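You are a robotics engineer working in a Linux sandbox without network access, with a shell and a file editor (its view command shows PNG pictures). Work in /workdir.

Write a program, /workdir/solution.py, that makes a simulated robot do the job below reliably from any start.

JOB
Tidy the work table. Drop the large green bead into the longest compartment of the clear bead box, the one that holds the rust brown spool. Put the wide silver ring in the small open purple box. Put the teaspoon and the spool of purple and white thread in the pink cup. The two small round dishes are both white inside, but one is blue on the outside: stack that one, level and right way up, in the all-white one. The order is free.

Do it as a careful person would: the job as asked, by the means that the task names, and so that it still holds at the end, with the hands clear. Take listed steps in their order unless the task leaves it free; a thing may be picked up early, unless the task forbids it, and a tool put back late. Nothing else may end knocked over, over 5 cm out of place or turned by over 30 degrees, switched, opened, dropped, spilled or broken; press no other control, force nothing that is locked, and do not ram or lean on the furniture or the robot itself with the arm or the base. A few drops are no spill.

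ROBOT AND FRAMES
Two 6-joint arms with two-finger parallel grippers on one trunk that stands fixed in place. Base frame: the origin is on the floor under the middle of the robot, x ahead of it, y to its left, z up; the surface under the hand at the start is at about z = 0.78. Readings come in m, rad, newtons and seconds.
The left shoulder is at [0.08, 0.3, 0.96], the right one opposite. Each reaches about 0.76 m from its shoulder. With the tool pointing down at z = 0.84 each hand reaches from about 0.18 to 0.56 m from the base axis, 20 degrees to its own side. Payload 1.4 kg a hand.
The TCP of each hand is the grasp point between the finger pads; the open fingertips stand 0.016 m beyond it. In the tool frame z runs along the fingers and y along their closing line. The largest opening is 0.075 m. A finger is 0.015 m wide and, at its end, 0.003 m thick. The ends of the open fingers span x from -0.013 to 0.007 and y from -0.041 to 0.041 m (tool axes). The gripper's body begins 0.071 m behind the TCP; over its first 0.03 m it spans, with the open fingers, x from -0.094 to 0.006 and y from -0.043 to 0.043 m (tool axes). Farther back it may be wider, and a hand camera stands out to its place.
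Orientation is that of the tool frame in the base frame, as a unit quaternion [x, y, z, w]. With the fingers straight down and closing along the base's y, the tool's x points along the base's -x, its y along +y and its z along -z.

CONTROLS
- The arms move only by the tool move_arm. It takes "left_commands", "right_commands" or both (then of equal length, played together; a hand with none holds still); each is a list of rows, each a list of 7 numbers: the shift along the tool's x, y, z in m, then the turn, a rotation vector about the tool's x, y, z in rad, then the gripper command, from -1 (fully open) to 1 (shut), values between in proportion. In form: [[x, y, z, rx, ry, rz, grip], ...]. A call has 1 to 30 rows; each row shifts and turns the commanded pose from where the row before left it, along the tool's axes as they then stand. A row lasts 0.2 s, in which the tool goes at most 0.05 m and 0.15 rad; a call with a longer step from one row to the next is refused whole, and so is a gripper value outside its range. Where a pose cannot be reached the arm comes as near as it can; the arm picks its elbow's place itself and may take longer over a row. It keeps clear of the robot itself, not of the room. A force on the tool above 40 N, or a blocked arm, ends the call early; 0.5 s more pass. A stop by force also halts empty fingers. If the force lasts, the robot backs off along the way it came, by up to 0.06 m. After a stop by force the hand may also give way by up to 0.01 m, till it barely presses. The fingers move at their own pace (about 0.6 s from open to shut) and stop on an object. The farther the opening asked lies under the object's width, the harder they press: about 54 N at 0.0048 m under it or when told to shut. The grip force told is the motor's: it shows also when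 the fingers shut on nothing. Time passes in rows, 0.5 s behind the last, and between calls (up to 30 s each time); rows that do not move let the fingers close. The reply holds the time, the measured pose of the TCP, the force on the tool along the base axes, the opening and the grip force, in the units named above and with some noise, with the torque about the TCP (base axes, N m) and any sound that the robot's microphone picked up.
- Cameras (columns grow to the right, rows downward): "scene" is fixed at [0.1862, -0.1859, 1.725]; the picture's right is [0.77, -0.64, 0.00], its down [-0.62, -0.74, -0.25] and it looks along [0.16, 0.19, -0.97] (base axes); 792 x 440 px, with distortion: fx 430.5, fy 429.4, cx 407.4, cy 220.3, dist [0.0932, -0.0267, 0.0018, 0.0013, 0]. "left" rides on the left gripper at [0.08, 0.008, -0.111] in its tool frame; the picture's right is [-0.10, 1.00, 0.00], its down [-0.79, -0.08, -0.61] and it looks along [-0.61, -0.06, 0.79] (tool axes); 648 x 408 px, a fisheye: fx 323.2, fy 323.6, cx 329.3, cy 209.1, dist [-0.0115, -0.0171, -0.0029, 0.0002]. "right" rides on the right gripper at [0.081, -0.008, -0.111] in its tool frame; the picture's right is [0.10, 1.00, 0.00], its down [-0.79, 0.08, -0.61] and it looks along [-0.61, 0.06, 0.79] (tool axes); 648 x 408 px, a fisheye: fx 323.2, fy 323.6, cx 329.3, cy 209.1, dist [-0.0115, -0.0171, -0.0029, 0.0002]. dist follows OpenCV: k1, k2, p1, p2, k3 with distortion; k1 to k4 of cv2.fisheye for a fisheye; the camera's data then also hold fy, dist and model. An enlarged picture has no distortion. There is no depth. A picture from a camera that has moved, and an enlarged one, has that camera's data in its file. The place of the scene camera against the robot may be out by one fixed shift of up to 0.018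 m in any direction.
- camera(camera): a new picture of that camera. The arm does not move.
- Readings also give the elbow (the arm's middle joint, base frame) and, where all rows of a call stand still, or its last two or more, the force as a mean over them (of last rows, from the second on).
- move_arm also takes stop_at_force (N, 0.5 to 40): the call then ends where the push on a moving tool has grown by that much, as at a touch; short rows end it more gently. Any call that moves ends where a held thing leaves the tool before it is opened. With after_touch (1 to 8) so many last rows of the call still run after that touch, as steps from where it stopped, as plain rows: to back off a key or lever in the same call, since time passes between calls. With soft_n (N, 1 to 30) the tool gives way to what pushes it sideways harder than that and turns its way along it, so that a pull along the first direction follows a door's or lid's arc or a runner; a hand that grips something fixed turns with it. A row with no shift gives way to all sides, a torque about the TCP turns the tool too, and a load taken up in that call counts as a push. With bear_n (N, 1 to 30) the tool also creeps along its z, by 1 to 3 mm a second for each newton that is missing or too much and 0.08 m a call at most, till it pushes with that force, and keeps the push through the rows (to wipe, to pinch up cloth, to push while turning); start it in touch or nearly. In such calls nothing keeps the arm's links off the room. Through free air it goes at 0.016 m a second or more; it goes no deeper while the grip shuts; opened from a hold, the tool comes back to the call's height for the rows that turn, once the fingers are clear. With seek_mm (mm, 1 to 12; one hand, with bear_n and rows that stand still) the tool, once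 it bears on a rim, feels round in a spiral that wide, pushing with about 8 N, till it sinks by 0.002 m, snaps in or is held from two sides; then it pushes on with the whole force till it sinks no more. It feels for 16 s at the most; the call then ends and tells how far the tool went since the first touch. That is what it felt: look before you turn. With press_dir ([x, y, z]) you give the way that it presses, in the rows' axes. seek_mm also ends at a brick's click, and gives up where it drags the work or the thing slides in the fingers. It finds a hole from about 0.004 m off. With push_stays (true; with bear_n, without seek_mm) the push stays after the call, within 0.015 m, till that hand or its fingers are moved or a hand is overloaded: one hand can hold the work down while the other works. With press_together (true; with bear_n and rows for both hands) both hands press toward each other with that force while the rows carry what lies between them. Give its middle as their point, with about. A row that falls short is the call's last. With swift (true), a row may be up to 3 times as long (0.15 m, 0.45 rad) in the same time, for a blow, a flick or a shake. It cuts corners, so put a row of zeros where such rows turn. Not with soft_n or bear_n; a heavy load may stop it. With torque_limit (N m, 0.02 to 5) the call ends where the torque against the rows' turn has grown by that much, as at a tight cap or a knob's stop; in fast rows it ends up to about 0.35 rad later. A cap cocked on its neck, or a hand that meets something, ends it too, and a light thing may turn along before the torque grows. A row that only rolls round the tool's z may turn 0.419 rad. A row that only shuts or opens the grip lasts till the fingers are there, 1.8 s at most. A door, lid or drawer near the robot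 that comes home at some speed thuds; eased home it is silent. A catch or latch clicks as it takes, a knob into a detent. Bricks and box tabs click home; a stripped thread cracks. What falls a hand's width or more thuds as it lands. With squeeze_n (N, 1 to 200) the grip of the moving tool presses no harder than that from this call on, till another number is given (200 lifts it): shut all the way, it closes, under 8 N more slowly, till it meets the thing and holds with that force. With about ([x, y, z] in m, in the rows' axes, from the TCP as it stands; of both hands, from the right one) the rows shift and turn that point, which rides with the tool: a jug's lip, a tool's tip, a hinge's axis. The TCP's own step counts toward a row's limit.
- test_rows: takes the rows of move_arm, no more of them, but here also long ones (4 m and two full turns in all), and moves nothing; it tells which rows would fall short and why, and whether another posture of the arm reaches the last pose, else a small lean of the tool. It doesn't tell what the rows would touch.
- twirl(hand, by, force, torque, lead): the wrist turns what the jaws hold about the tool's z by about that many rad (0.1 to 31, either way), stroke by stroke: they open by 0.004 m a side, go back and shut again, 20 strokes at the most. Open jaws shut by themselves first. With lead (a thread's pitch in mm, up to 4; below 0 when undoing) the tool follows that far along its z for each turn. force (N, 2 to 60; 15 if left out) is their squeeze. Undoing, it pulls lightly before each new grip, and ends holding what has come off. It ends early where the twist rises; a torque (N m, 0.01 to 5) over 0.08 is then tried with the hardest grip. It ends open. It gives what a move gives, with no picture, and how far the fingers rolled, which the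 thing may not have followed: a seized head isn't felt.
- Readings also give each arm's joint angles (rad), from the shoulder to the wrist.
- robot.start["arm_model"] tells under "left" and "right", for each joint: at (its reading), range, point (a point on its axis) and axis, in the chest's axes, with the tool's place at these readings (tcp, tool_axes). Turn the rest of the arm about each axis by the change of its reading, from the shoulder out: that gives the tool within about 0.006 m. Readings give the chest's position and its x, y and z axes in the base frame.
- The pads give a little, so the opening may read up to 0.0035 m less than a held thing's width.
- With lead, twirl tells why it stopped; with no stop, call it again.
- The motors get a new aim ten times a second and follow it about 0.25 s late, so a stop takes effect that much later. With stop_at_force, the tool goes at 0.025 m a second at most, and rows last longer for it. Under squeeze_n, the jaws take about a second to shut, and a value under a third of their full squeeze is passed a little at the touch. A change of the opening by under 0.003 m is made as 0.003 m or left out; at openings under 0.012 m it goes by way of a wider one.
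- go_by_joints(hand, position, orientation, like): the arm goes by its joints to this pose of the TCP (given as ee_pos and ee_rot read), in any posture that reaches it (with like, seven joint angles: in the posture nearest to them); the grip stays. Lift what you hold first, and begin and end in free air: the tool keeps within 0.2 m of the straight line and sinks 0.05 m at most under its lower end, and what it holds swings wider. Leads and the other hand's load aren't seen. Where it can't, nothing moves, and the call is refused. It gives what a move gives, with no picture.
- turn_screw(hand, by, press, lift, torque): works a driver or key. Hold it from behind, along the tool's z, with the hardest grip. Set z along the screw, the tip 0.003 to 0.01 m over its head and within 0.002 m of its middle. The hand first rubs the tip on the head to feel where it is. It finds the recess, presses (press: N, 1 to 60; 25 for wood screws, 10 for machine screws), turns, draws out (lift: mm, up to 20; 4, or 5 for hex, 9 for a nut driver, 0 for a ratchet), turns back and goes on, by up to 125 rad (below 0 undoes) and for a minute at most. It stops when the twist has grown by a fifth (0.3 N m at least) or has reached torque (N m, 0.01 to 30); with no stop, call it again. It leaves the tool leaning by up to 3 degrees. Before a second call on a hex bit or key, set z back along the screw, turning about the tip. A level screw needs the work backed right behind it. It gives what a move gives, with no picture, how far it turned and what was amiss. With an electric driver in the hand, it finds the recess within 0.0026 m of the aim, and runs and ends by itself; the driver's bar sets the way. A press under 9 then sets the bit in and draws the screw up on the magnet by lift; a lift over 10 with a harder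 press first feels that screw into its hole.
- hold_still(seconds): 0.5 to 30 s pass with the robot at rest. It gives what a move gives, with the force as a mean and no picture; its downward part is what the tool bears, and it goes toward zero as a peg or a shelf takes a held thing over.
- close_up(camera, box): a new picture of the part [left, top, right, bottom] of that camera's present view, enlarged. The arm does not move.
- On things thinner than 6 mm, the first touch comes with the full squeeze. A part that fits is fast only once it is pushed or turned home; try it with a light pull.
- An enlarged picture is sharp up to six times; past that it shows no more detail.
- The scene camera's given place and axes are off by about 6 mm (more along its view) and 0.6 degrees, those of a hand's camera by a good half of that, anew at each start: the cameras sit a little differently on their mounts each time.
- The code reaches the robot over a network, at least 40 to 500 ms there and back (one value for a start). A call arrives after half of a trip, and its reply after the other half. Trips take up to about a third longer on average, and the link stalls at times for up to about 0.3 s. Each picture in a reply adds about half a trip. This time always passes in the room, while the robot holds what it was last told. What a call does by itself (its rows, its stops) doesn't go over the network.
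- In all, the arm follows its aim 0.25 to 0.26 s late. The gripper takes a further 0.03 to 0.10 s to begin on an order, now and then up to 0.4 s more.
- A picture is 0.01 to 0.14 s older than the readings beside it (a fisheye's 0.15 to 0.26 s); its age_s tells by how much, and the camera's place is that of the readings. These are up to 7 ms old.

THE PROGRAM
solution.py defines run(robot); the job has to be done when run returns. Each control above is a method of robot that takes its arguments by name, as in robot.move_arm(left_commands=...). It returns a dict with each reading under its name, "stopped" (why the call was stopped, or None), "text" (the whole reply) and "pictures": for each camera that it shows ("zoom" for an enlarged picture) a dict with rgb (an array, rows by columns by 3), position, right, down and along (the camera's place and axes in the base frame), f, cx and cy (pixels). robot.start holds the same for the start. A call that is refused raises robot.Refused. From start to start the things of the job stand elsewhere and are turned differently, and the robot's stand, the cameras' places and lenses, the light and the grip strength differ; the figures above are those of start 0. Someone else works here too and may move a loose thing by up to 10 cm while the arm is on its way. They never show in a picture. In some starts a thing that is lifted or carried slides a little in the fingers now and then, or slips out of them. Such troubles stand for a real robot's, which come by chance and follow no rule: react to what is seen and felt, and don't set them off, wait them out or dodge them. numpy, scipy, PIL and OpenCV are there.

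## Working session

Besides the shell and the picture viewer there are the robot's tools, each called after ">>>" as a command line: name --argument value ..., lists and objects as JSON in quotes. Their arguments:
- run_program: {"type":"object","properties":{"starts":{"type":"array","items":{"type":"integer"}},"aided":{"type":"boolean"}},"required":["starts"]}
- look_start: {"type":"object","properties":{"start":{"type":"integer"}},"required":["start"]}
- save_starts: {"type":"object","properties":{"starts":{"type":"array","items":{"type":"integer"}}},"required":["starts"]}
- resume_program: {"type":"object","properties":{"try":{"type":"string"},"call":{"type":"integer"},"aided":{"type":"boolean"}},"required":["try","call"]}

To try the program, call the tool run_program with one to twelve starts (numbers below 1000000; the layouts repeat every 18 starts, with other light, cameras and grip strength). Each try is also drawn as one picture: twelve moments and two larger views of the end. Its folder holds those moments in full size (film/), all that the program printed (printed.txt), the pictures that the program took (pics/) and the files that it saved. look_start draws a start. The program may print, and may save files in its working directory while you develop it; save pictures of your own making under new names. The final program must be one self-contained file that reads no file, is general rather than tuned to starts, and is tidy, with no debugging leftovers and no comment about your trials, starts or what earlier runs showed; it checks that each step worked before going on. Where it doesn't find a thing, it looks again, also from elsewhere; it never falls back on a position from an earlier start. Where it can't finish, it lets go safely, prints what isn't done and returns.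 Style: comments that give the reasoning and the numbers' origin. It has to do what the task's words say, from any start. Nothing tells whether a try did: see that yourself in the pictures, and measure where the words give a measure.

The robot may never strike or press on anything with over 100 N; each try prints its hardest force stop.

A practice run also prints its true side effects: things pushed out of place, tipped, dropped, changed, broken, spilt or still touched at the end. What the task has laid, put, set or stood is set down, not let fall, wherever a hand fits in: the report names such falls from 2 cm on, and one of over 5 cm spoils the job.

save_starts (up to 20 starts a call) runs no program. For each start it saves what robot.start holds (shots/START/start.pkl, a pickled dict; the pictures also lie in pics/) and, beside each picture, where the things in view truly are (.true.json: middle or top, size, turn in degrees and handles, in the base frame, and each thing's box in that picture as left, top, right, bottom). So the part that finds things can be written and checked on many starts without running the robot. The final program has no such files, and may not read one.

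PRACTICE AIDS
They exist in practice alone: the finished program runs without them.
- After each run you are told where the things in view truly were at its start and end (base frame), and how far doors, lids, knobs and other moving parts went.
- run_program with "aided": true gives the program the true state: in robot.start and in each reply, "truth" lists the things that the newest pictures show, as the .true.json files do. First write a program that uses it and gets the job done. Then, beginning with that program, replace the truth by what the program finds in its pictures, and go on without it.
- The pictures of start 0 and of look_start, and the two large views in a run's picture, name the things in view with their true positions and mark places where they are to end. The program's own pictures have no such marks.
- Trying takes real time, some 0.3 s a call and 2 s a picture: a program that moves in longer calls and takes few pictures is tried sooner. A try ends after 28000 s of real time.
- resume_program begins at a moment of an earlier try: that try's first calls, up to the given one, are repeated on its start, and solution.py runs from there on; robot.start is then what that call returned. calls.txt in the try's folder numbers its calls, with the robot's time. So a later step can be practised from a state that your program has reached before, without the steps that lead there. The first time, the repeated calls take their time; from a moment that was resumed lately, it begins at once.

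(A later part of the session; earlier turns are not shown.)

>>> run_program --starts '[438,439,440,441,442,443]'

```text
start 438: the program ran to its end; ended at 514 s after 300 calls; force stops 0; side effects: none; picture: runs/054_start438/film.png
truly, at the start (base frame, m): large green ceramic bead middle [0.5, 0.172, 0.787], turned 150.0 degrees; long cell of the bead box top [0.66, 0.1, 0.786], turned -90.0 degrees; wide silver ring middle [0.435, 0.302, 0.783], turned -149.0 degrees; flat bracelet box middle [0.379, 0.181, 0.793], turned 6.0 degrees; bead spoon middle [0.326, -0.028, 0.787], turned -121.0 degrees; weighing cup middle [0.462, -0.042, 0.818], turned -172.0 degrees; spool of purple and white waxed thread middle [0.344, -0.196, 0.799], turned -16.0 degrees; dish for finished pieces middle [0.658, -0.185, 0.814], turned -90.0 degrees; trinket dish middle [0.344, -0.365, 0.792], turned -89.0 degrees; bead scale tare button middle [0.554, -0.24, 0.803], slid to -0.0 (shut 0.0, open 0.002); start key of the ultrasonic cleaner middle [0.583, -0.39, 0.831], slid to -0.0 (shut 0.0, open 0.002); silver flower link middle [0.611, 0.207, 0.787], turned -10.0 degrees; silver flower link middle [0.609, 0.199, 0.789], turned -114.0 degrees; silver flower link middle [0.608, 0.185, 0.787], turned -48.0 degrees; silver flower link middle [0.622, 0.206, 0.788], turned -42.0 degrees; silver flower link middle [0.619, 0.195, 0.788], turned -70.0 degrees
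truly, at the end (base frame, m): large green ceramic bead middle [0.67, 0.017, 0.795], turned 173.0 degrees; long cell of the bead box top [0.66, 0.1, 0.786], turned -90.0 degrees; wide silver ring middle [0.379, 0.182, 0.786], turned -134.0 degrees; flat bracelet box middle [0.379, 0.181, 0.793], turned 6.0 degrees; bead spoon middle [0.456, -0.072, 0.853], turned 76.0 degrees; weighing cup middle [0.462, -0.042, 0.818], turned -172.0 degrees; spool of purple and white waxed thread middle [0.464, -0.04, 0.829], turned 55.0 degrees; dish for finished pieces middle [0.341, -0.368, 0.803], turned 160.0 degrees; trinket dish middle [0.344, -0.365, 0.792], turned -89.0 degrees; lid middle [0.565, -0.54, 0.874], turned -90.0 degrees; lid middle [0.565, -0.635, 0.874], turned -90.0 degrees; jar of wooden beads middle [0.565, -0.54, 0.829], turned -90.0 degrees; jar of turquoise glass beads middle [0.565, -0.635, 0.829], turned -90.0 degrees; start key of the UV lamp middle [0.615, 0.525, 0.869], slid to -0.0 (shut 0.0, open 0.002); start key of the ultrasonic cleaner middle [0.583, -0.39, 0.831], slid to -0.0 (shut 0.0, open 0.002); tray of the UV lamp middle [0.615, 0.565, 0.802], slid to 0.0 (shut 0.0, open 0.092)
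truly, parts that move: bead scale tare button slides from 0 (shut) to 2 (open) mm: -0 at the start, -0 to -0 on the way, -0 at the end; start key of the ultrasonic cleaner slides from 0 (shut) to 2 (open) mm: -0 at the start, -0 to -0 on the way, -0 at the end; lid of the ultrasonic cleaner turns from 0 (shut) to 102 (open) degrees: -0 at the start, -0 to -0 on the way, -0 at the end; start key of the UV lamp slides from 0 (shut) to 2 (open) mm: -0 at the start, -0 to -0 on the way, -0 at the end; tray of the UV lamp slides from 0 (shut) to 92 (open) mm: 0 at the start, 0 to 0 on the way, 0 at the end
Setback with the spoon: the left arm was stopped: stopped in row 9 (left hand): the held thing left the tool; the commanded pose is now the measured one.
The bead is in the bead box.
The ring is in the purple box.
The blue dish is in the white dish.
The spool is in the cup.
The spoon is in the cup.

start 439: the program ran to its end; ended at 426 s after 259 calls; force stops 0; side effects: none; picture: runs/054_start439/film.png
truly, at the start (base frame, m): large green ceramic bead middle [0.592, 0.144, 0.787], turned 160.0 degrees; long cell of the bead box top [0.76, 0.2, 0.786], turned -90.0 degrees; wide silver ring middle [0.515, 0.29, 0.783], turned 28.0 degrees; flat bracelet box middle [0.5, 0.206, 0.793], turned 108.0 degrees; bead spoon middle [0.364, 0.226, 0.787], turned 94.0 degrees; weighing cup middle [0.423, 0.039, 0.818], turned 104.0 degrees; spool of purple and white waxed thread middle [0.537, -0.048, 0.799], turned -37.0 degrees; dish for finished pieces middle [0.758, -0.085, 0.814], turned -90.0 degrees; trinket dish middle [0.497, -0.232, 0.792], turned 66.0 degrees; start key of the ultrasonic cleaner middle [0.683, -0.29, 0.831],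 slid to -0.0 (shut 0.0, open 0.002); lid middle [0.665, -0.44, 0.874], turned -90.0 degrees; jar of wooden beads middle [0.665, -0.44, 0.829], turned -90.0 degrees; bead scale tare button middle [0.654, -0.14, 0.803], slid to -0.0 (shut 0.0, open 0.002); silver flower link middle [0.709, 0.299, 0.789], turned -114.0 degrees; silver flower link middle [0.708, 0.285, 0.787], turned -48.0 degrees; silver flower link middle [0.722, 0.306, 0.788], turned -42.0 degrees
truly, at the end (base frame, m): large green ceramic bead middle [0.757, 0.137, 0.793], turned 159.0 degrees; long cell of the bead box top [0.76, 0.2, 0.786], turned -90.0 degrees; wide silver ring middle [0.5, 0.203, 0.786], turned -153.0 degrees; flat bracelet box middle [0.5, 0.206, 0.793], turned 108.0 degrees; bead spoon middle [0.419, 0.007, 0.852], turned 89.0 degrees; weighing cup middle [0.423, 0.039, 0.818], turned 103.0 degrees; spool of purple and white waxed thread middle [0.425, 0.043, 0.829], turned -165.0 degrees; dish for finished pieces middle [0.502, -0.232, 0.803], turned -88.0 degrees; trinket dish middle [0.497, -0.232, 0.792], turned 66.0 degrees; brass bangle middle [0.48, 0.8, 0.784], turned -90.0 degrees; lid middle [0.665, -0.535, 0.874], turned -90.0 degrees; lid middle [0.665, -0.44, 0.874], turned -90.0 degrees; jar of turquoise glass beads middle [0.665, -0.535, 0.829], turned -90.0 degrees; jar of wooden beads middle [0.665, -0.44, 0.829], turned -90.0 degrees
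truly, parts that move: start key of the ultrasonic cleaner slides from 0 (shut) to 2 (open) mm: -0 at the start, -0 to -0 on the way, -0 at the end; bead scale tare button slides from 0 (shut) to 2 (open) mm: -0 at the start, -0 to -0 on the way, -0 at the end; lid of the ultrasonic cleaner turns from 0 (shut) to 102 (open) degrees: -0 at the start, -0 to -0 on the way, -0 at the end
The bead is in the bead box.
The ring is in the purple box.
The blue dish is in the white dish.
The spool is in the cup.
The spoon is in the cup.

start 440: the program ran to its end; ended at 878 s after 482 calls; force stops 0; side effects: none; picture: runs/054_start440/film.png
truly, at the start (base frame, m): large green ceramic bead middle [0.456, 0.15, 0.787], turned -104.0 degrees; long cell of the bead box top [0.71, 0.05, 0.786], turned -90.0 degrees; wide silver ring middle [0.449, 0.286, 0.783], turned 88.0 degrees; flat bracelet box middle [0.366, 0.165, 0.793], turned -30.0 degrees; bead spoon middle [0.454, -0.008, 0.787], turned -157.0 degrees; weighing cup middle [0.455, -0.184, 0.818], turned -174.0 degrees; spool of purple and white waxed thread middle [0.318, -0.095, 0.799], turned -86.0 degrees; dish for finished pieces middle [0.708, -0.235, 0.814], turned -90.0 degrees; trinket dish middle [0.452, -0.351, 0.792], turned 107.0 degrees; bead scale tare button middle [0.604, -0.29, 0.803], slid to -0.0 (shut 0.0, open 0.002); start key of the ultrasonic cleaner middle [0.633, -0.44, 0.831], slid to -0.0 (shut 0.0, open 0.002); bead scale middle [0.69, -0.235, 0.793], turned -90.0 degrees; silver flower link middle [0.661, 0.157, 0.787], turned -10.0 degrees; silver flower link middle [0.659, 0.149, 0.789], turned -114.0 degrees; start key of the UV lamp middle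 [0.665, 0.475, 0.869], slid to -0.0 (shut 0.0, open 0.002); silver flower link middle [0.658, 0.135, 0.787], turned -48.0 degrees
truly, at the end (base frame, m): large green ceramic bead middle [0.718, -0.009, 0.793], turned -137.0 degrees; long cell of the bead box top [0.71, 0.05, 0.786], turned -90.0 degrees; wide silver ring middle [0.449, 0.286, 0.783], turned 88.0 degrees; flat bracelet box middle [0.366, 0.165, 0.793], turned -30.0 degrees; bead spoon middle [0.429, -0.21, 0.852], turned 47.0 degrees; weighing cup middle [0.453, -0.187, 0.818], turned -176.0 degrees; spool of purple and white waxed thread middle [0.459, -0.181, 0.829], turned -133.0 degrees; dish for finished pieces middle [0.455, -0.352, 0.803], turned -114.0 degrees; trinket dish middle [0.451, -0.351, 0.792], turned 107.0 degrees; brass bangle middle [0.43, 0.65, 0.784], turned -90.0 degrees; lid middle [0.615, -0.59, 0.874], turned -90.0 degrees; jar of wooden beads middle [0.615, -0.59, 0.829], turned -90.0 degrees; lid middle [0.615, -0.685, 0.874], turned -90.0 degrees; start key of the ultrasonic cleaner middle [0.633, -0.44, 0.831], slid to -0.0 (shut 0.0, open 0.002); mould of pink resin gel middle [0.605, 0.65, 0.788], turned -90.0 degrees; jar of turquoise glass beads middle [0.615, -0.685, 0.829], turned -90.0 degrees
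truly, parts that move: bead scale tare button slides from 0 (shut) to 2 (open) mm: -0 at the start, -0 to -0 on the way, -0 at the end; start key of the ultrasonic cleaner slides from 0 (shut) to 2 (open) mm: -0 at the start, -0 to -0 on the way, -0 at the end; start key of the UV lamp slides from 0 (shut) to 2 (open) mm: -0 at the start, -0 to -0 on the way, -0 at the end; lid of the ultrasonic cleaner turns from 0 (shut) to 102 (open) degrees: -0 at the start, -0 to -0 on the way, -0 at the end; tray of the UV lamp slides from 0 (shut) to 92 (open) mm: 0 at the start, 0 to 0 on the way, 0 at the end
Setback with the spoon: the spoon is not where it was.
Setback with the ring: the fingers have not closed on the ring.
The bead is in the bead box.
Not done, or not seen to be: the ring in the purple box; it is nowhere to be seen.
The blue dish is in the white dish.
The spool is in the cup.
The spoon is in the cup.

start 441: the program ran to its end; ended at 458 s after 264 calls; force stops 0; side effects: none; picture: runs/054_start441/film.png
truly, at the start (base frame, m): large green ceramic bead middle [0.529, 0.307, 0.787], turned -86.0 degrees; long cell of the bead box top [0.71, 0.15, 0.786], turned -90.0 degrees; wide silver ring middle [0.485, 0.303, 0.783], turned 1.0 degrees; flat bracelet box middle [0.42, 0.218, 0.793], turned 0.0 degrees; bead spoon middle [0.361, 0.089, 0.787], turned 31.0 degrees; weighing cup middle [0.488, -0.044, 0.818], turned -72.0 degrees; spool of purple and white waxed thread middle [0.372, -0.094, 0.799], turned 100.0 degrees; dish for finished pieces middle [0.708, -0.135, 0.814], turned -90.0 degrees; trinket dish middle [0.425, -0.241, 0.792], turned -44.0 degrees; start key of the ultrasonic cleaner middle [0.633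, -0.34, 0.831], slid to -0.0 (shut 0.0, open 0.002); bead scale tare button middle [0.604, -0.19, 0.803], slid to -0.0 (shut 0.0, open 0.002); brass bangle middle [0.43, 0.75, 0.784], turned -90.0 degrees; lid middle [0.615, -0.49, 0.874], turned -90.0 degrees; jar of wooden beads middle [0.615, -0.49, 0.829], turned -90.0 degrees; ultrasonic cleaner middle [0.716, -0.34, 0.833], turned -90.0 degrees; lid of the ultrasonic cleaner middle [0.729, -0.34, 0.89], turned to -0.0 degrees (shut 0.0, open 102.0)
truly, at the end (base frame, m): large green ceramic bead middle [0.717, 0.063, 0.795], turned -147.0 degrees; long cell of the bead box top [0.71, 0.15, 0.786], turned -90.0 degrees; wide silver ring middle [0.422, 0.217, 0.786], turned 180.0 degrees; flat bracelet box middle [0.42, 0.218, 0.793], turned 0.0 degrees; bead spoon middle [0.492, -0.013, 0.854], turned -97.0 degrees; weighing cup middle [0.489, -0.041, 0.818], turned -73.0 degrees; spool of purple and white waxed thread middle [0.49, -0.044, 0.829], turned -104.0 degrees; dish for finished pieces middle [0.428, -0.24, 0.803], turned -67.0 degrees; trinket dish middle [0.425, -0.241, 0.792], turned -44.0 degrees; lid middle [0.615, -0.49, 0.874], turned -90.0 degrees; lid middle [0.615, -0.585, 0.874], turned -90.0 degrees; jar of wooden beads middle [0.615, -0.49, 0.829], turned -90.0 degrees; jar of turquoise glass beads middle [0.615, -0.585, 0.829], turned -90.0 degrees; start key of the UV lamp middle [0.665, 0.575, 0.869], slid to -0.0 (shut 0.0, open 0.002)
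truly, parts that move: start key of the ultrasonic cleaner slides from 0 (shut) to 2 (open) mm: -0 at the start, -0 to -0 on the way, -0 at the end; bead scale tare button slides from 0 (shut) to 2 (open) mm: -0 at the start, -0 to -0 on the way, -0 at the end; lid of the ultrasonic cleaner turns from 0 (shut) to 102 (open) degrees: -0 at the start, -0 to -0 on the way, -0 at the end; start key of the UV lamp slides from 0 (shut) to 2 (open) mm: -0 at the start, -0 to -0 on the way, -0 at the end
The bead is in the bead box.
The ring is in the purple box.
The blue dish is in the white dish.
The spool is in the cup.
The spoon is in the cup.

start 442: the program ran to its end; ended at 581 s after 306 calls; force stops 0; side effects: none; picture: runs/054_start442/film.png
truly, at the start (base frame, m): large green ceramic bead middle [0.442, 0.18, 0.787], turned -60.0 degrees; long cell of the bead box top [0.71, 0.05, 0.786], turned -90.0 degrees; wide silver ring middle [0.403, 0.137, 0.783], turned 86.0 degrees; flat bracelet box middle [0.501, 0.07, 0.793], turned 99.0 degrees; bead spoon middle [0.342, -0.063, 0.787], turned 59.0 degrees; weighing cup middle [0.507, -0.152, 0.818], turned -177.0 degrees; spool of purple and white waxed thread middle [0.35, -0.205, 0.799], turned 20.0 degrees; dish for finished pieces middle [0.708, -0.235, 0.814], turned -90.0 degrees; trinket dish middle [0.471, -0.345, 0.792], turned 98.0 degrees; bead scale tare button middle [0.604, -0.29, 0.803], slid to -0.0 (shut 0.0, open 0.002); start key of the ultrasonic cleaner middle [0.633, -0.44, 0.831], slid to -0.0 (shut 0.0, open 0.002); bead scale middle [0.69, -0.235, 0.793], turned -90.0 degrees; silver flower link middle [0.661, 0.157, 0.787], turned -10.0 degrees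; silver flower link middle [0.659, 0.149, 0.789], turned -114.0 degrees; start key of the UV lamp middle [0.665, 0.475, 0.869], slid to -0.0 (shut 0.0, open 0.002); silver flower link middle [0.658, 0.135, 0.787], turned -48.0 degrees
truly, at the end (base frame, m): large green ceramic bead middle [0.703, 0.024, 0.793], turned 75.0 degrees; long cell of the bead box top [0.71, 0.05, 0.786], turned -90.0 degrees; wide silver ring middle [0.502, 0.069, 0.786], turned 146.0 degrees; flat bracelet box middle [0.501, 0.07, 0.793], turned 99.0 degrees; bead spoon middle [0.523, -0.185, 0.85], turned 120.0 degrees; weighing cup middle [0.507, -0.152, 0.818], turned -177.0 degrees; spool of purple and white waxed thread middle [0.501, -0.148, 0.829], turned 98.0 degrees; dish for finished pieces middle [0.476, -0.345, 0.803], turned -110.0 degrees; trinket dish middle [0.471, -0.345, 0.792], turned 98.0 degrees; brass bangle middle [0.43, 0.65, 0.784], turned -90.0 degrees; lid middle [0.615, -0.59, 0.874], turned -90.0 degrees; jar of wooden beads middle [0.615, -0.59, 0.829], turned -90.0 degrees; lid middle [0.615, -0.685, 0.874], turned -90.0 degrees; start key of the ultrasonic cleaner middle [0.633, -0.44, 0.831], slid to -0.0 (shut 0.0, open 0.002); jar of turquoise glass beads middle [0.615, -0.685, 0.829], turned -90.0 degrees
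truly, parts that move: bead scale tare button slides from 0 (shut) to 2 (open) mm: -0 at the start, -0 to -0 on the way, -0 at the end; start key of the ultrasonic cleaner slides from 0 (shut) to 2 (open) mm: -0 at the start, -0 to -0 on the way, -0 at the end; start key of the UV lamp slides from 0 (shut) to 2 (open) mm: -0 at the start, -0 to -0 on the way, -0 at the end; lid of the ultrasonic cleaner turns from 0 (shut) to 102 (open) degrees: -0 at the start, -0 to -0 on the way, -0 at the end
Setback with the spool: the spool is not where it was.
The bead is in the bead box.
The ring is in the purple box.
The blue dish is in the white dish.
The spool is in the cup.
The spoon is in the cup.

start 443: the program ran to its end; ended at 410 s after 264 calls; force stops 0; side effects: none; picture: runs/054_start443/film.png
truly, at the start (base frame, m): large green ceramic bead middle [0.435, 0.18, 0.787], turned 103.0 degrees; long cell of the bead box top [0.66, 0.15, 0.786], turned -90.0 degrees; wide silver ring middle [0.332, 0.35, 0.783], turned -69.0 degrees; flat bracelet box middle [0.282, 0.105, 0.793], turned -178.0 degrees; bead spoon middle [0.442, 0.049, 0.787], turned 130.0 degrees; weighing cup middle [0.412, -0.141, 0.818], turned 150.0 degrees; spool of purple and white waxed thread middle [0.296, -0.067, 0.799], turned 179.0 degrees; dish for finished pieces middle [0.658, -0.135, 0.814], turned -90.0 degrees; trinket dish middle [0.413, -0.305, 0.792], turned -87.0 degrees; start key of the ultrasonic cleaner middle [0.583, -0.34, 0.831], slid to -0.0 (shut 0.0, open 0.002); bead scale tare button middle [0.554, -0.19, 0.803], slid to -0.0 (shut 0.0, open 0.002); silver flower link middle [0.609, 0.249, 0.789], turned -114.0 degrees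; silver flower link middle [0.608, 0.235, 0.787], turned -48.0 degrees; silver flower link middle [0.619, 0.245, 0.788], turned -70.0 degrees; silver flower link middle [0.622, 0.256, 0.788], turned -42.0 degrees; lid middle [0.565, -0.49, 0.874], turned -90.0 degrees
truly, at the end (base frame, m): large green ceramic bead middle [0.664, 0.089, 0.793], turned -161.0 degrees; long cell of the bead box top [0.66, 0.15, 0.786], turned -90.0 degrees; wide silver ring middle [0.282, 0.107, 0.786], turned -69.0 degrees; flat bracelet box middle [0.282, 0.105, 0.793], turned -178.0 degrees; bead spoon middle [0.447, -0.131, 0.85], turned -151.0 degrees; weighing cup middle [0.412, -0.141, 0.818], turned 150.0 degrees; spool of purple and white waxed thread middle [0.405, -0.142, 0.829], turned -5.0 degrees; dish for finished pieces middle [0.417, -0.303, 0.803], turned -67.0 degrees; trinket dish middle [0.413, -0.305, 0.792], turned -87.0 degrees; lid middle [0.565, -0.49, 0.874], turned -90.0 degrees; lid middle [0.565, -0.585, 0.874], turned -90.0 degrees; jar of wooden beads middle [0.565, -0.49, 0.829], turned -90.0 degrees; jar of turquoise glass beads middle [0.565, -0.585, 0.829], turned -90.0 degrees; start key of the ultrasonic cleaner middle [0.583, -0.34, 0.831], slid to -0.0 (shut 0.0, open 0.002)
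truly, parts that move: start key of the ultrasonic cleaner slides from 0 (shut) to 2 (open) mm: -0 at the start, -0 to -0 on the way, -0 at the end; bead scale tare button slides from 0 (shut) to 2 (open) mm: -0 at the start, -0 to -0 on the way, -0 at the end; lid of the ultrasonic cleaner turns from 0 (shut) to 102 (open) degrees: -0 at the start, -0 to -0 on the way, -0 at the end; start key of the UV lamp slides from 0 (shut) to 2 (open) mm: -0 at the start, -0 to -0 on the way, -0 at the end; tray of the UV lamp slides from 0 (shut) to 92 (open) mm: 0 at the start, 0 to 0 on the way, 0 at the end
The bead is in the bead box.
The ring is in the purple box.
The blue dish is in the white dish.
The spool is in the cup.
The spoon is in the cup.
```

View /workdir/runs/053_start435/film.png

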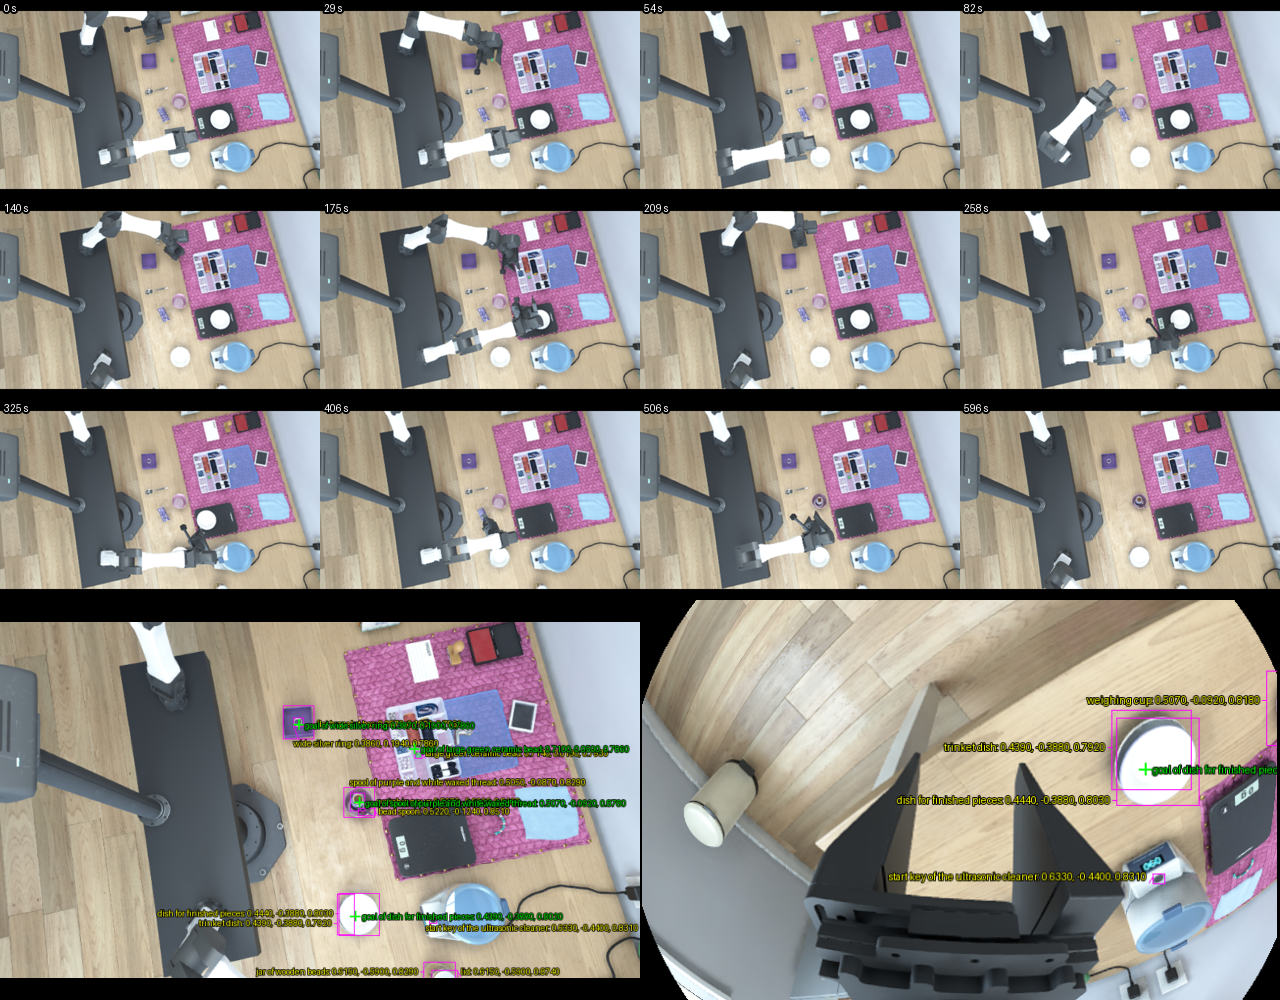

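View /workdir/runs/054_start440/film.png

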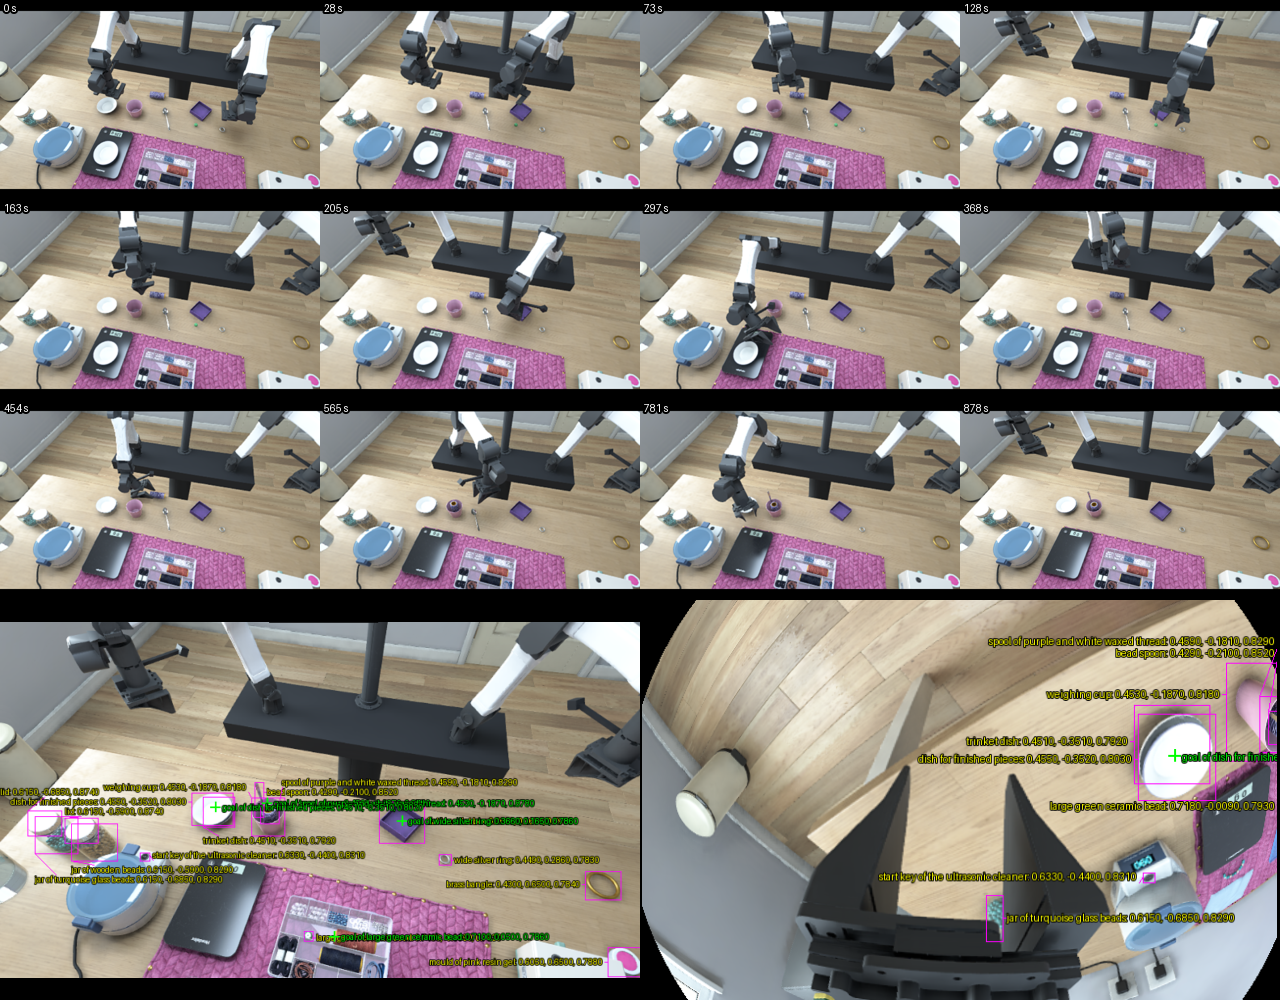

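```bash
cd /workdir; ls runs/054_start440/pics/*.png | xargs -n1 basename | sed 's/.png//' | tr '\n' ' '; cat src/b_view.py | sed -n 1,200p
```

```text
000_left 000_right 000_scene 004_left 007_left 010_left 012_left 015_left 017_left 020_left 022_left 025_left 027_left 030_left 034_right 036_right 039_right 041_right 044_right 046_right 049_right 051_right 054_right 056_right 059_right 064_left 068_left 071_left 075_left 078_left 084_right 088_right 091_right 095_right 098_right 106_left 108_left 110_left 122_left 124_left 130_left 134_left 137_left 141_left 143_left 152_left 154_left 164_left 167_right 175_left 178_left 181_left 185_left 188_left 194_right 197_right 200_right 203_right 206_right 210_left 213_left 216_left 225_right 229_right 239_right 245_right 256_right 259_right 266_right 268_right 277_right 280_left 282_left 289_right 290_left 292_left 304_right 307_right 315_left 320_left 326_right 329_right 335_right 338_right 344_right 346_right 358_right 360_right 363_left 368_right 370_right 371_left 377_right 379_right 380_left 384_right 386_right 387_left 395_left 403_left 406_left 409_left 412_left 415_left 420_right 424_right 427_right 430_right 433_right 439_right 441_right 456_right 473_right 476_right 479_right 484_left 487_left 490_left 493_left 495_left 499_left 504_right 507_right 510_right 513_right 516_right 519_left 522_left 526_left # ------------------------------------------------------------------ seeing

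# Tints of the things, as View.tint_and_light gives them; several where shade changes them.
TINTS = {
    "wood": [(0.0, 0.0)], "grey": [(-0.13, 0.18)], "green": [(-0.62, -0.15), (-0.45, -0.08)],
    "pink": [(0.12, 0.31), (0.21, 0.24)], "mat": [(0.40, 0.53)], "rust": [(0.44, 0.11), (0.55, 0.0)],
    "purple": [(0.06, 0.66), (0.16, 0.87), (0.16, 0.60)], "thread": [(-0.08, 0.42), (-0.07, 0.54)],
    "navy": [(-0.5, 0.58), (-0.35, 0.45)], "yellow": [(0.1, -0.4), (0.25, -0.6)]}


def as_bytes(image):
    return (np.clip(image, 0, 1) * 255 + 0.5).astype(np.uint8)


def widened(mask, pixels):
    return cv2.dilate(mask, np.ones((2 * pixels + 1, 2 * pixels + 1), np.uint8))


def above_surround(image, clear):
    steps = np.clip(image * clear * 100 + 128, 0, 255).astype(np.uint8)
    return image - (cv2.medianBlur(steps, 81).astype(np.float32) - 127.5) / 100


def camera_pose(arm, angles, seat_position, seat_axes):
    """True place and axes (right, down, along as columns) of a hand's camera, and of its tool."""
    tcp, tool = arm.kin.pose(angles + arm.offsets)
    return tcp + apply(tool, seat_position + arm.mount[3:]), tool @ turn(arm.mount[:3]) @ seat_axes, tcp, tool


class View:
    """One picture of a hand's fisheye camera, with the place it was taken from."""

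    def __init__(self, arm, picture):
        self.arm, self.rgb = arm, picture["rgb"]
        self.focal = np.float32([picture["f"], picture["fy"]])
        self.middle = np.float32([picture["cx"], picture["cy"]])
        self.lens = np.float32([*picture["dist"][::-1], 1.0])
        self.angles, self.opening = arm.read_angles, arm.opening
        tcp, tool = arm.kin.pose(self.angles)
        self.seat = ((picture["position"] - tcp + arm.kin.shift) @ tool,
                     tool.T @ np.array([picture["right"], picture["down"], picture["along"]]).T)
        # What bending and backlash add in this picture: till the grain tells, as much as earlier on the same way in.
        self.play = arm.play if arm.way_back else np.zeros(6)
        self.place()
        smooth = self.smooth()
        hue, saturation, value = cv2.split(cv2.cvtColor(smooth, cv2.COLOR_RGB2HSV))
        wood = self.clear & (hue > 20) & (hue < 55) & (saturation > 0.1) & (saturation < 0.4) & (value > 70)
        if wood.sum() > 4000 or arm.wood is None:
            arm.wood = np.median(smooth[wood if wood.any() else self.clear], 0)
        self.wood = arm.wood
        self.classes = {}           # for each colour a picture of bytes, to spare memory

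    def smooth(self):
        return cv2.GaussianBlur(self.rgb.astype(np.float32), (0, 0), 0.8) + 8

    def tint_and_light(self):
        """Each pixel's tint (log red and log blue over green) and log brightness, with
        the wood as zero: that takes out the camera's cast and exposure."""
        logs = np.log(self.smooth() / self.wood)
        return logs[..., ::2] - logs[..., 1:2], logs.mean(2)

    def colour(self, name):
        """For each pixel how surely it is of this colour, from 0 to 1."""
        if name not in self.classes:
            self.classes = {**self.classify(), **self.classes}
        return self.classes[name] / np.float32(255)

    def classify(self):
        tint, light = self.tint_and_light()
        weights = {key: sum(np.exp(-((tint - np.float32(one)) ** 2).sum(2) / (2 * 0.07 ** 2)) for one in tints)
                   for key, tints in TINTS.items()}
        total = sum(weights.values()) + 1e-12
        share = {key: weight / total for key, weight in weights.items()}
        grey, lit = share.pop("grey"), np.clip((light + 0.75) / 0.3, 0, 1)
        # Bare metal has no colour of its own; it is paler or brighter than what lies round it.
        paler = tint @ np.float32([-0.58, 0.81])
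        shine = above_surround(paler, self.clear) / 0.2 + np.maximum(above_surround(light, self.clear), 0) / 0.6
        # On purple or on the mat, all that is grey stands out.
        ground = share["purple"] + share["mat"]
        shine = np.maximum(shine, ground - above_surround(ground, self.clear))
        share.update(white=grey * lit, black=(grey + share["navy"]) * (1 - lit),
                     silver=np.clip(shine, 0, 1) * (grey + share["wood"]),
                     spool=share.pop("thread") + share["yellow"],       # its core is yellow
                     # Through a frosted wall the bead is a mere 0.04 to 0.1 greener than grey.
                     greenish=((TINTS["grey"][0] - tint).min(2) - 0.01) / 0.04)
        # Through the clear box shows whatever it holds; dark and blue lie both in it and beside it.
        share["clear"] = 1 - share["mat"] - share["wood"] - np.maximum(share["navy"], share["black"]) / 2
        return {key: as_bytes(image) for key, image in share.items()}

    def take_changes_for(self, colour, earlier):
        """Let this colour be whatever differs from all these earlier views from the same stand."""
        def change(old):    # a resting hand creeps by a pixel or two; shadows change the light alone, over wide patches
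            warp = cv2.estimateAffine2D(old.pixels(ahead), self.pixels(ahead))[0]
            old_tint, old_light = (cv2.warpAffine(image, warp, light.shape[::-1]) for image in old.tint_and_light())
            return np.hypot(np.linalg.norm(tint - old_tint, axis=2) / 0.09,
                            above_surround(light - old_light, self.clear) / 0.15)

        (tint, light), ahead = self.tint_and_light(), self.position + circle(0.15, 0.3) @ self.axes.T
        self.classes[colour] = as_bytes(np.min([change(old) for old in earlier], 0) - 0.15)

    def place(self):
        """Work out the true poses by what is known of the arm's errors now."""
        self.position, self.axes, self.tcp, self.tool = camera_pose(self.arm, self.angles + self.play, *self.seat)
        self.clear = self.clear_of_hand()

    def towards(self, points):
        return points - self.position.astype(points.dtype)      # large grids stay in single precision

    def pixels(self, points):
        return self.pixels_of_rays(self.towards(points) @ self.axes.astype(points.dtype))

    def pixels_of_rays(self, rays):
        side = np.hypot(rays[..., 0], rays[..., 1]) + 1e-9
        angle = np.minimum(np.arctan2(side, rays[..., 2]), 1.5)
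        scale = angle * np.polyval(self.lens, angle ** 2) / side
        return self.middle + self.focal * rays[..., :2] * scale[..., None]

    def from_tool(self, points):
        return self.tcp + points @ self.tool.T

    def clear_of_hand(self):
        """The pixels that show neither the hand itself nor the lens's black corners."""
        rows, columns = self.rgb.shape[:2]
        clear = np.zeros((rows, columns), np.uint8)
        cv2.circle(clear, tuple(map(int, self.middle)), int(self.focal[0]) - 3, 1, -1)
        body = [np.stack(grid([-0.097, 0.008], [y, y + 0.025], [-0.055, -0.08, -0.1, -0.15]), -1)
                for y in np.arange(-0.075, 0.07, 0.025)]
        return clear.astype(bool) & ~self.covered([self.from_tool(part) for part in finger_slices(self.opening) + body])

    def covered(self, parts):
        """The pixels that show these convex parts, and three more all round."""
        mask = np.zeros(self.rgb.shape[:2], np.uint8)
        for part in parts:
            cv2.fillConvexPoly(mask, cv2.convexHull(self.pixels(part).astype(np.int32)), 1)
        return widened(mask, 3) > 0

    def telling(self, others):
        """How much each pixel tells: nothing where it shows the hand or one of these known things."""
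        weight = self.clear.astype(np.float32)
        for other in others:
            for colour in other.shape.layers:
                weight *= 1 - other.silhouette(self, colour) * self.colour(colour)
        return weight

    def sample(self, image, points):
        """The values of an image of this view where these points (a 2-D array of them) show."""
        return cv2.remap(image, self.pixels(points).astype(np.float32), None, cv2.INTER_LINEAR)

    def sharpness(self, points):
        """About how many pixels show a square millimetre of a level surface at these points."""
        rays = self.towards(points)
        return -rays[..., 2] / np.linalg.norm(rays, axis=-1) ** 3 * (self.focal[0] / 1000) ** 2

    def sees(self, points):
        return self.sample(self.clear.astype(np.float32), points) > 0.99


def meet_plane(origin, rays, height):
    return origin + rays * ((height - origin[..., 2]) / np.minimum(rays[..., 2], -0.05))[..., None]


def plane_points(low, high, step, height):
    """A level grid of points; its first index runs along x, its second along y."""
    x, y = np.meshgrid(*[np.arange(low[k], high[k], step).astype(np.float32) for k in (0, 1)], indexing="ij")
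    return np.stack([x, y, np.full_like(x, height)], -1)


def overhead(views, colour, points, others):
    """The views' mean for a colour at these points; a sharper view counts more."""
    total, shares = 0, 0.5
    for view in views:
        share = view.sample(view.telling(others), points) * view.sharpness(points)
        total, shares = total + view.sample(view.colour(colour), points) * share, shares + share
    return (total / shares).astype(np.float32)


# ------------------------------------------------------------------ calibrating

REACH_LOW, REACH_HIGH = (0.15, -0.6), (0.9, 0.6)    # the part of the table within reach


def fingertip_pixels(views):
    """Where the two open fingertips show. They stay put and dark in all pictures
    of a hand while what lies behind them changes."""
    view = views[0]
    image = np.percentile([v.rgb.max(2) for v in views], 70, axis=0).astype(np.float32)
    tips = []
    for expected in view.pixels(view.from_tool(TIP_MARKS)):
        # The mount's error of some 3 mm moves a tip by up to 25 pixels.
        corner = np.round(expected).astype(int) - 30
        patch = cv2.resize(image[corner[1]:corner[1] + 70, corner[0]:corner[0] + 60], None,
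                           fx=4, fy=4, interpolation=cv2.INTER_CUBIC)
        dark = patch < (np.median(patch[:30]) + np.percentile(patch[-30:], 10)) / 2
        _, labels, stats, _ = cv2.connectedComponentsWithStats(dark.astype(np.uint8))
        rows, columns = np.nonzero(labels == 1 + np.argmax(stats[1:, cv2.CC_STAT_AREA]))
        end = rows < rows.min() + 10
        tips.append(corner + (np.array([columns[end].mean(), rows.min() - 0.5]) - 1.5) / 4)
    return np.array(tips)
```

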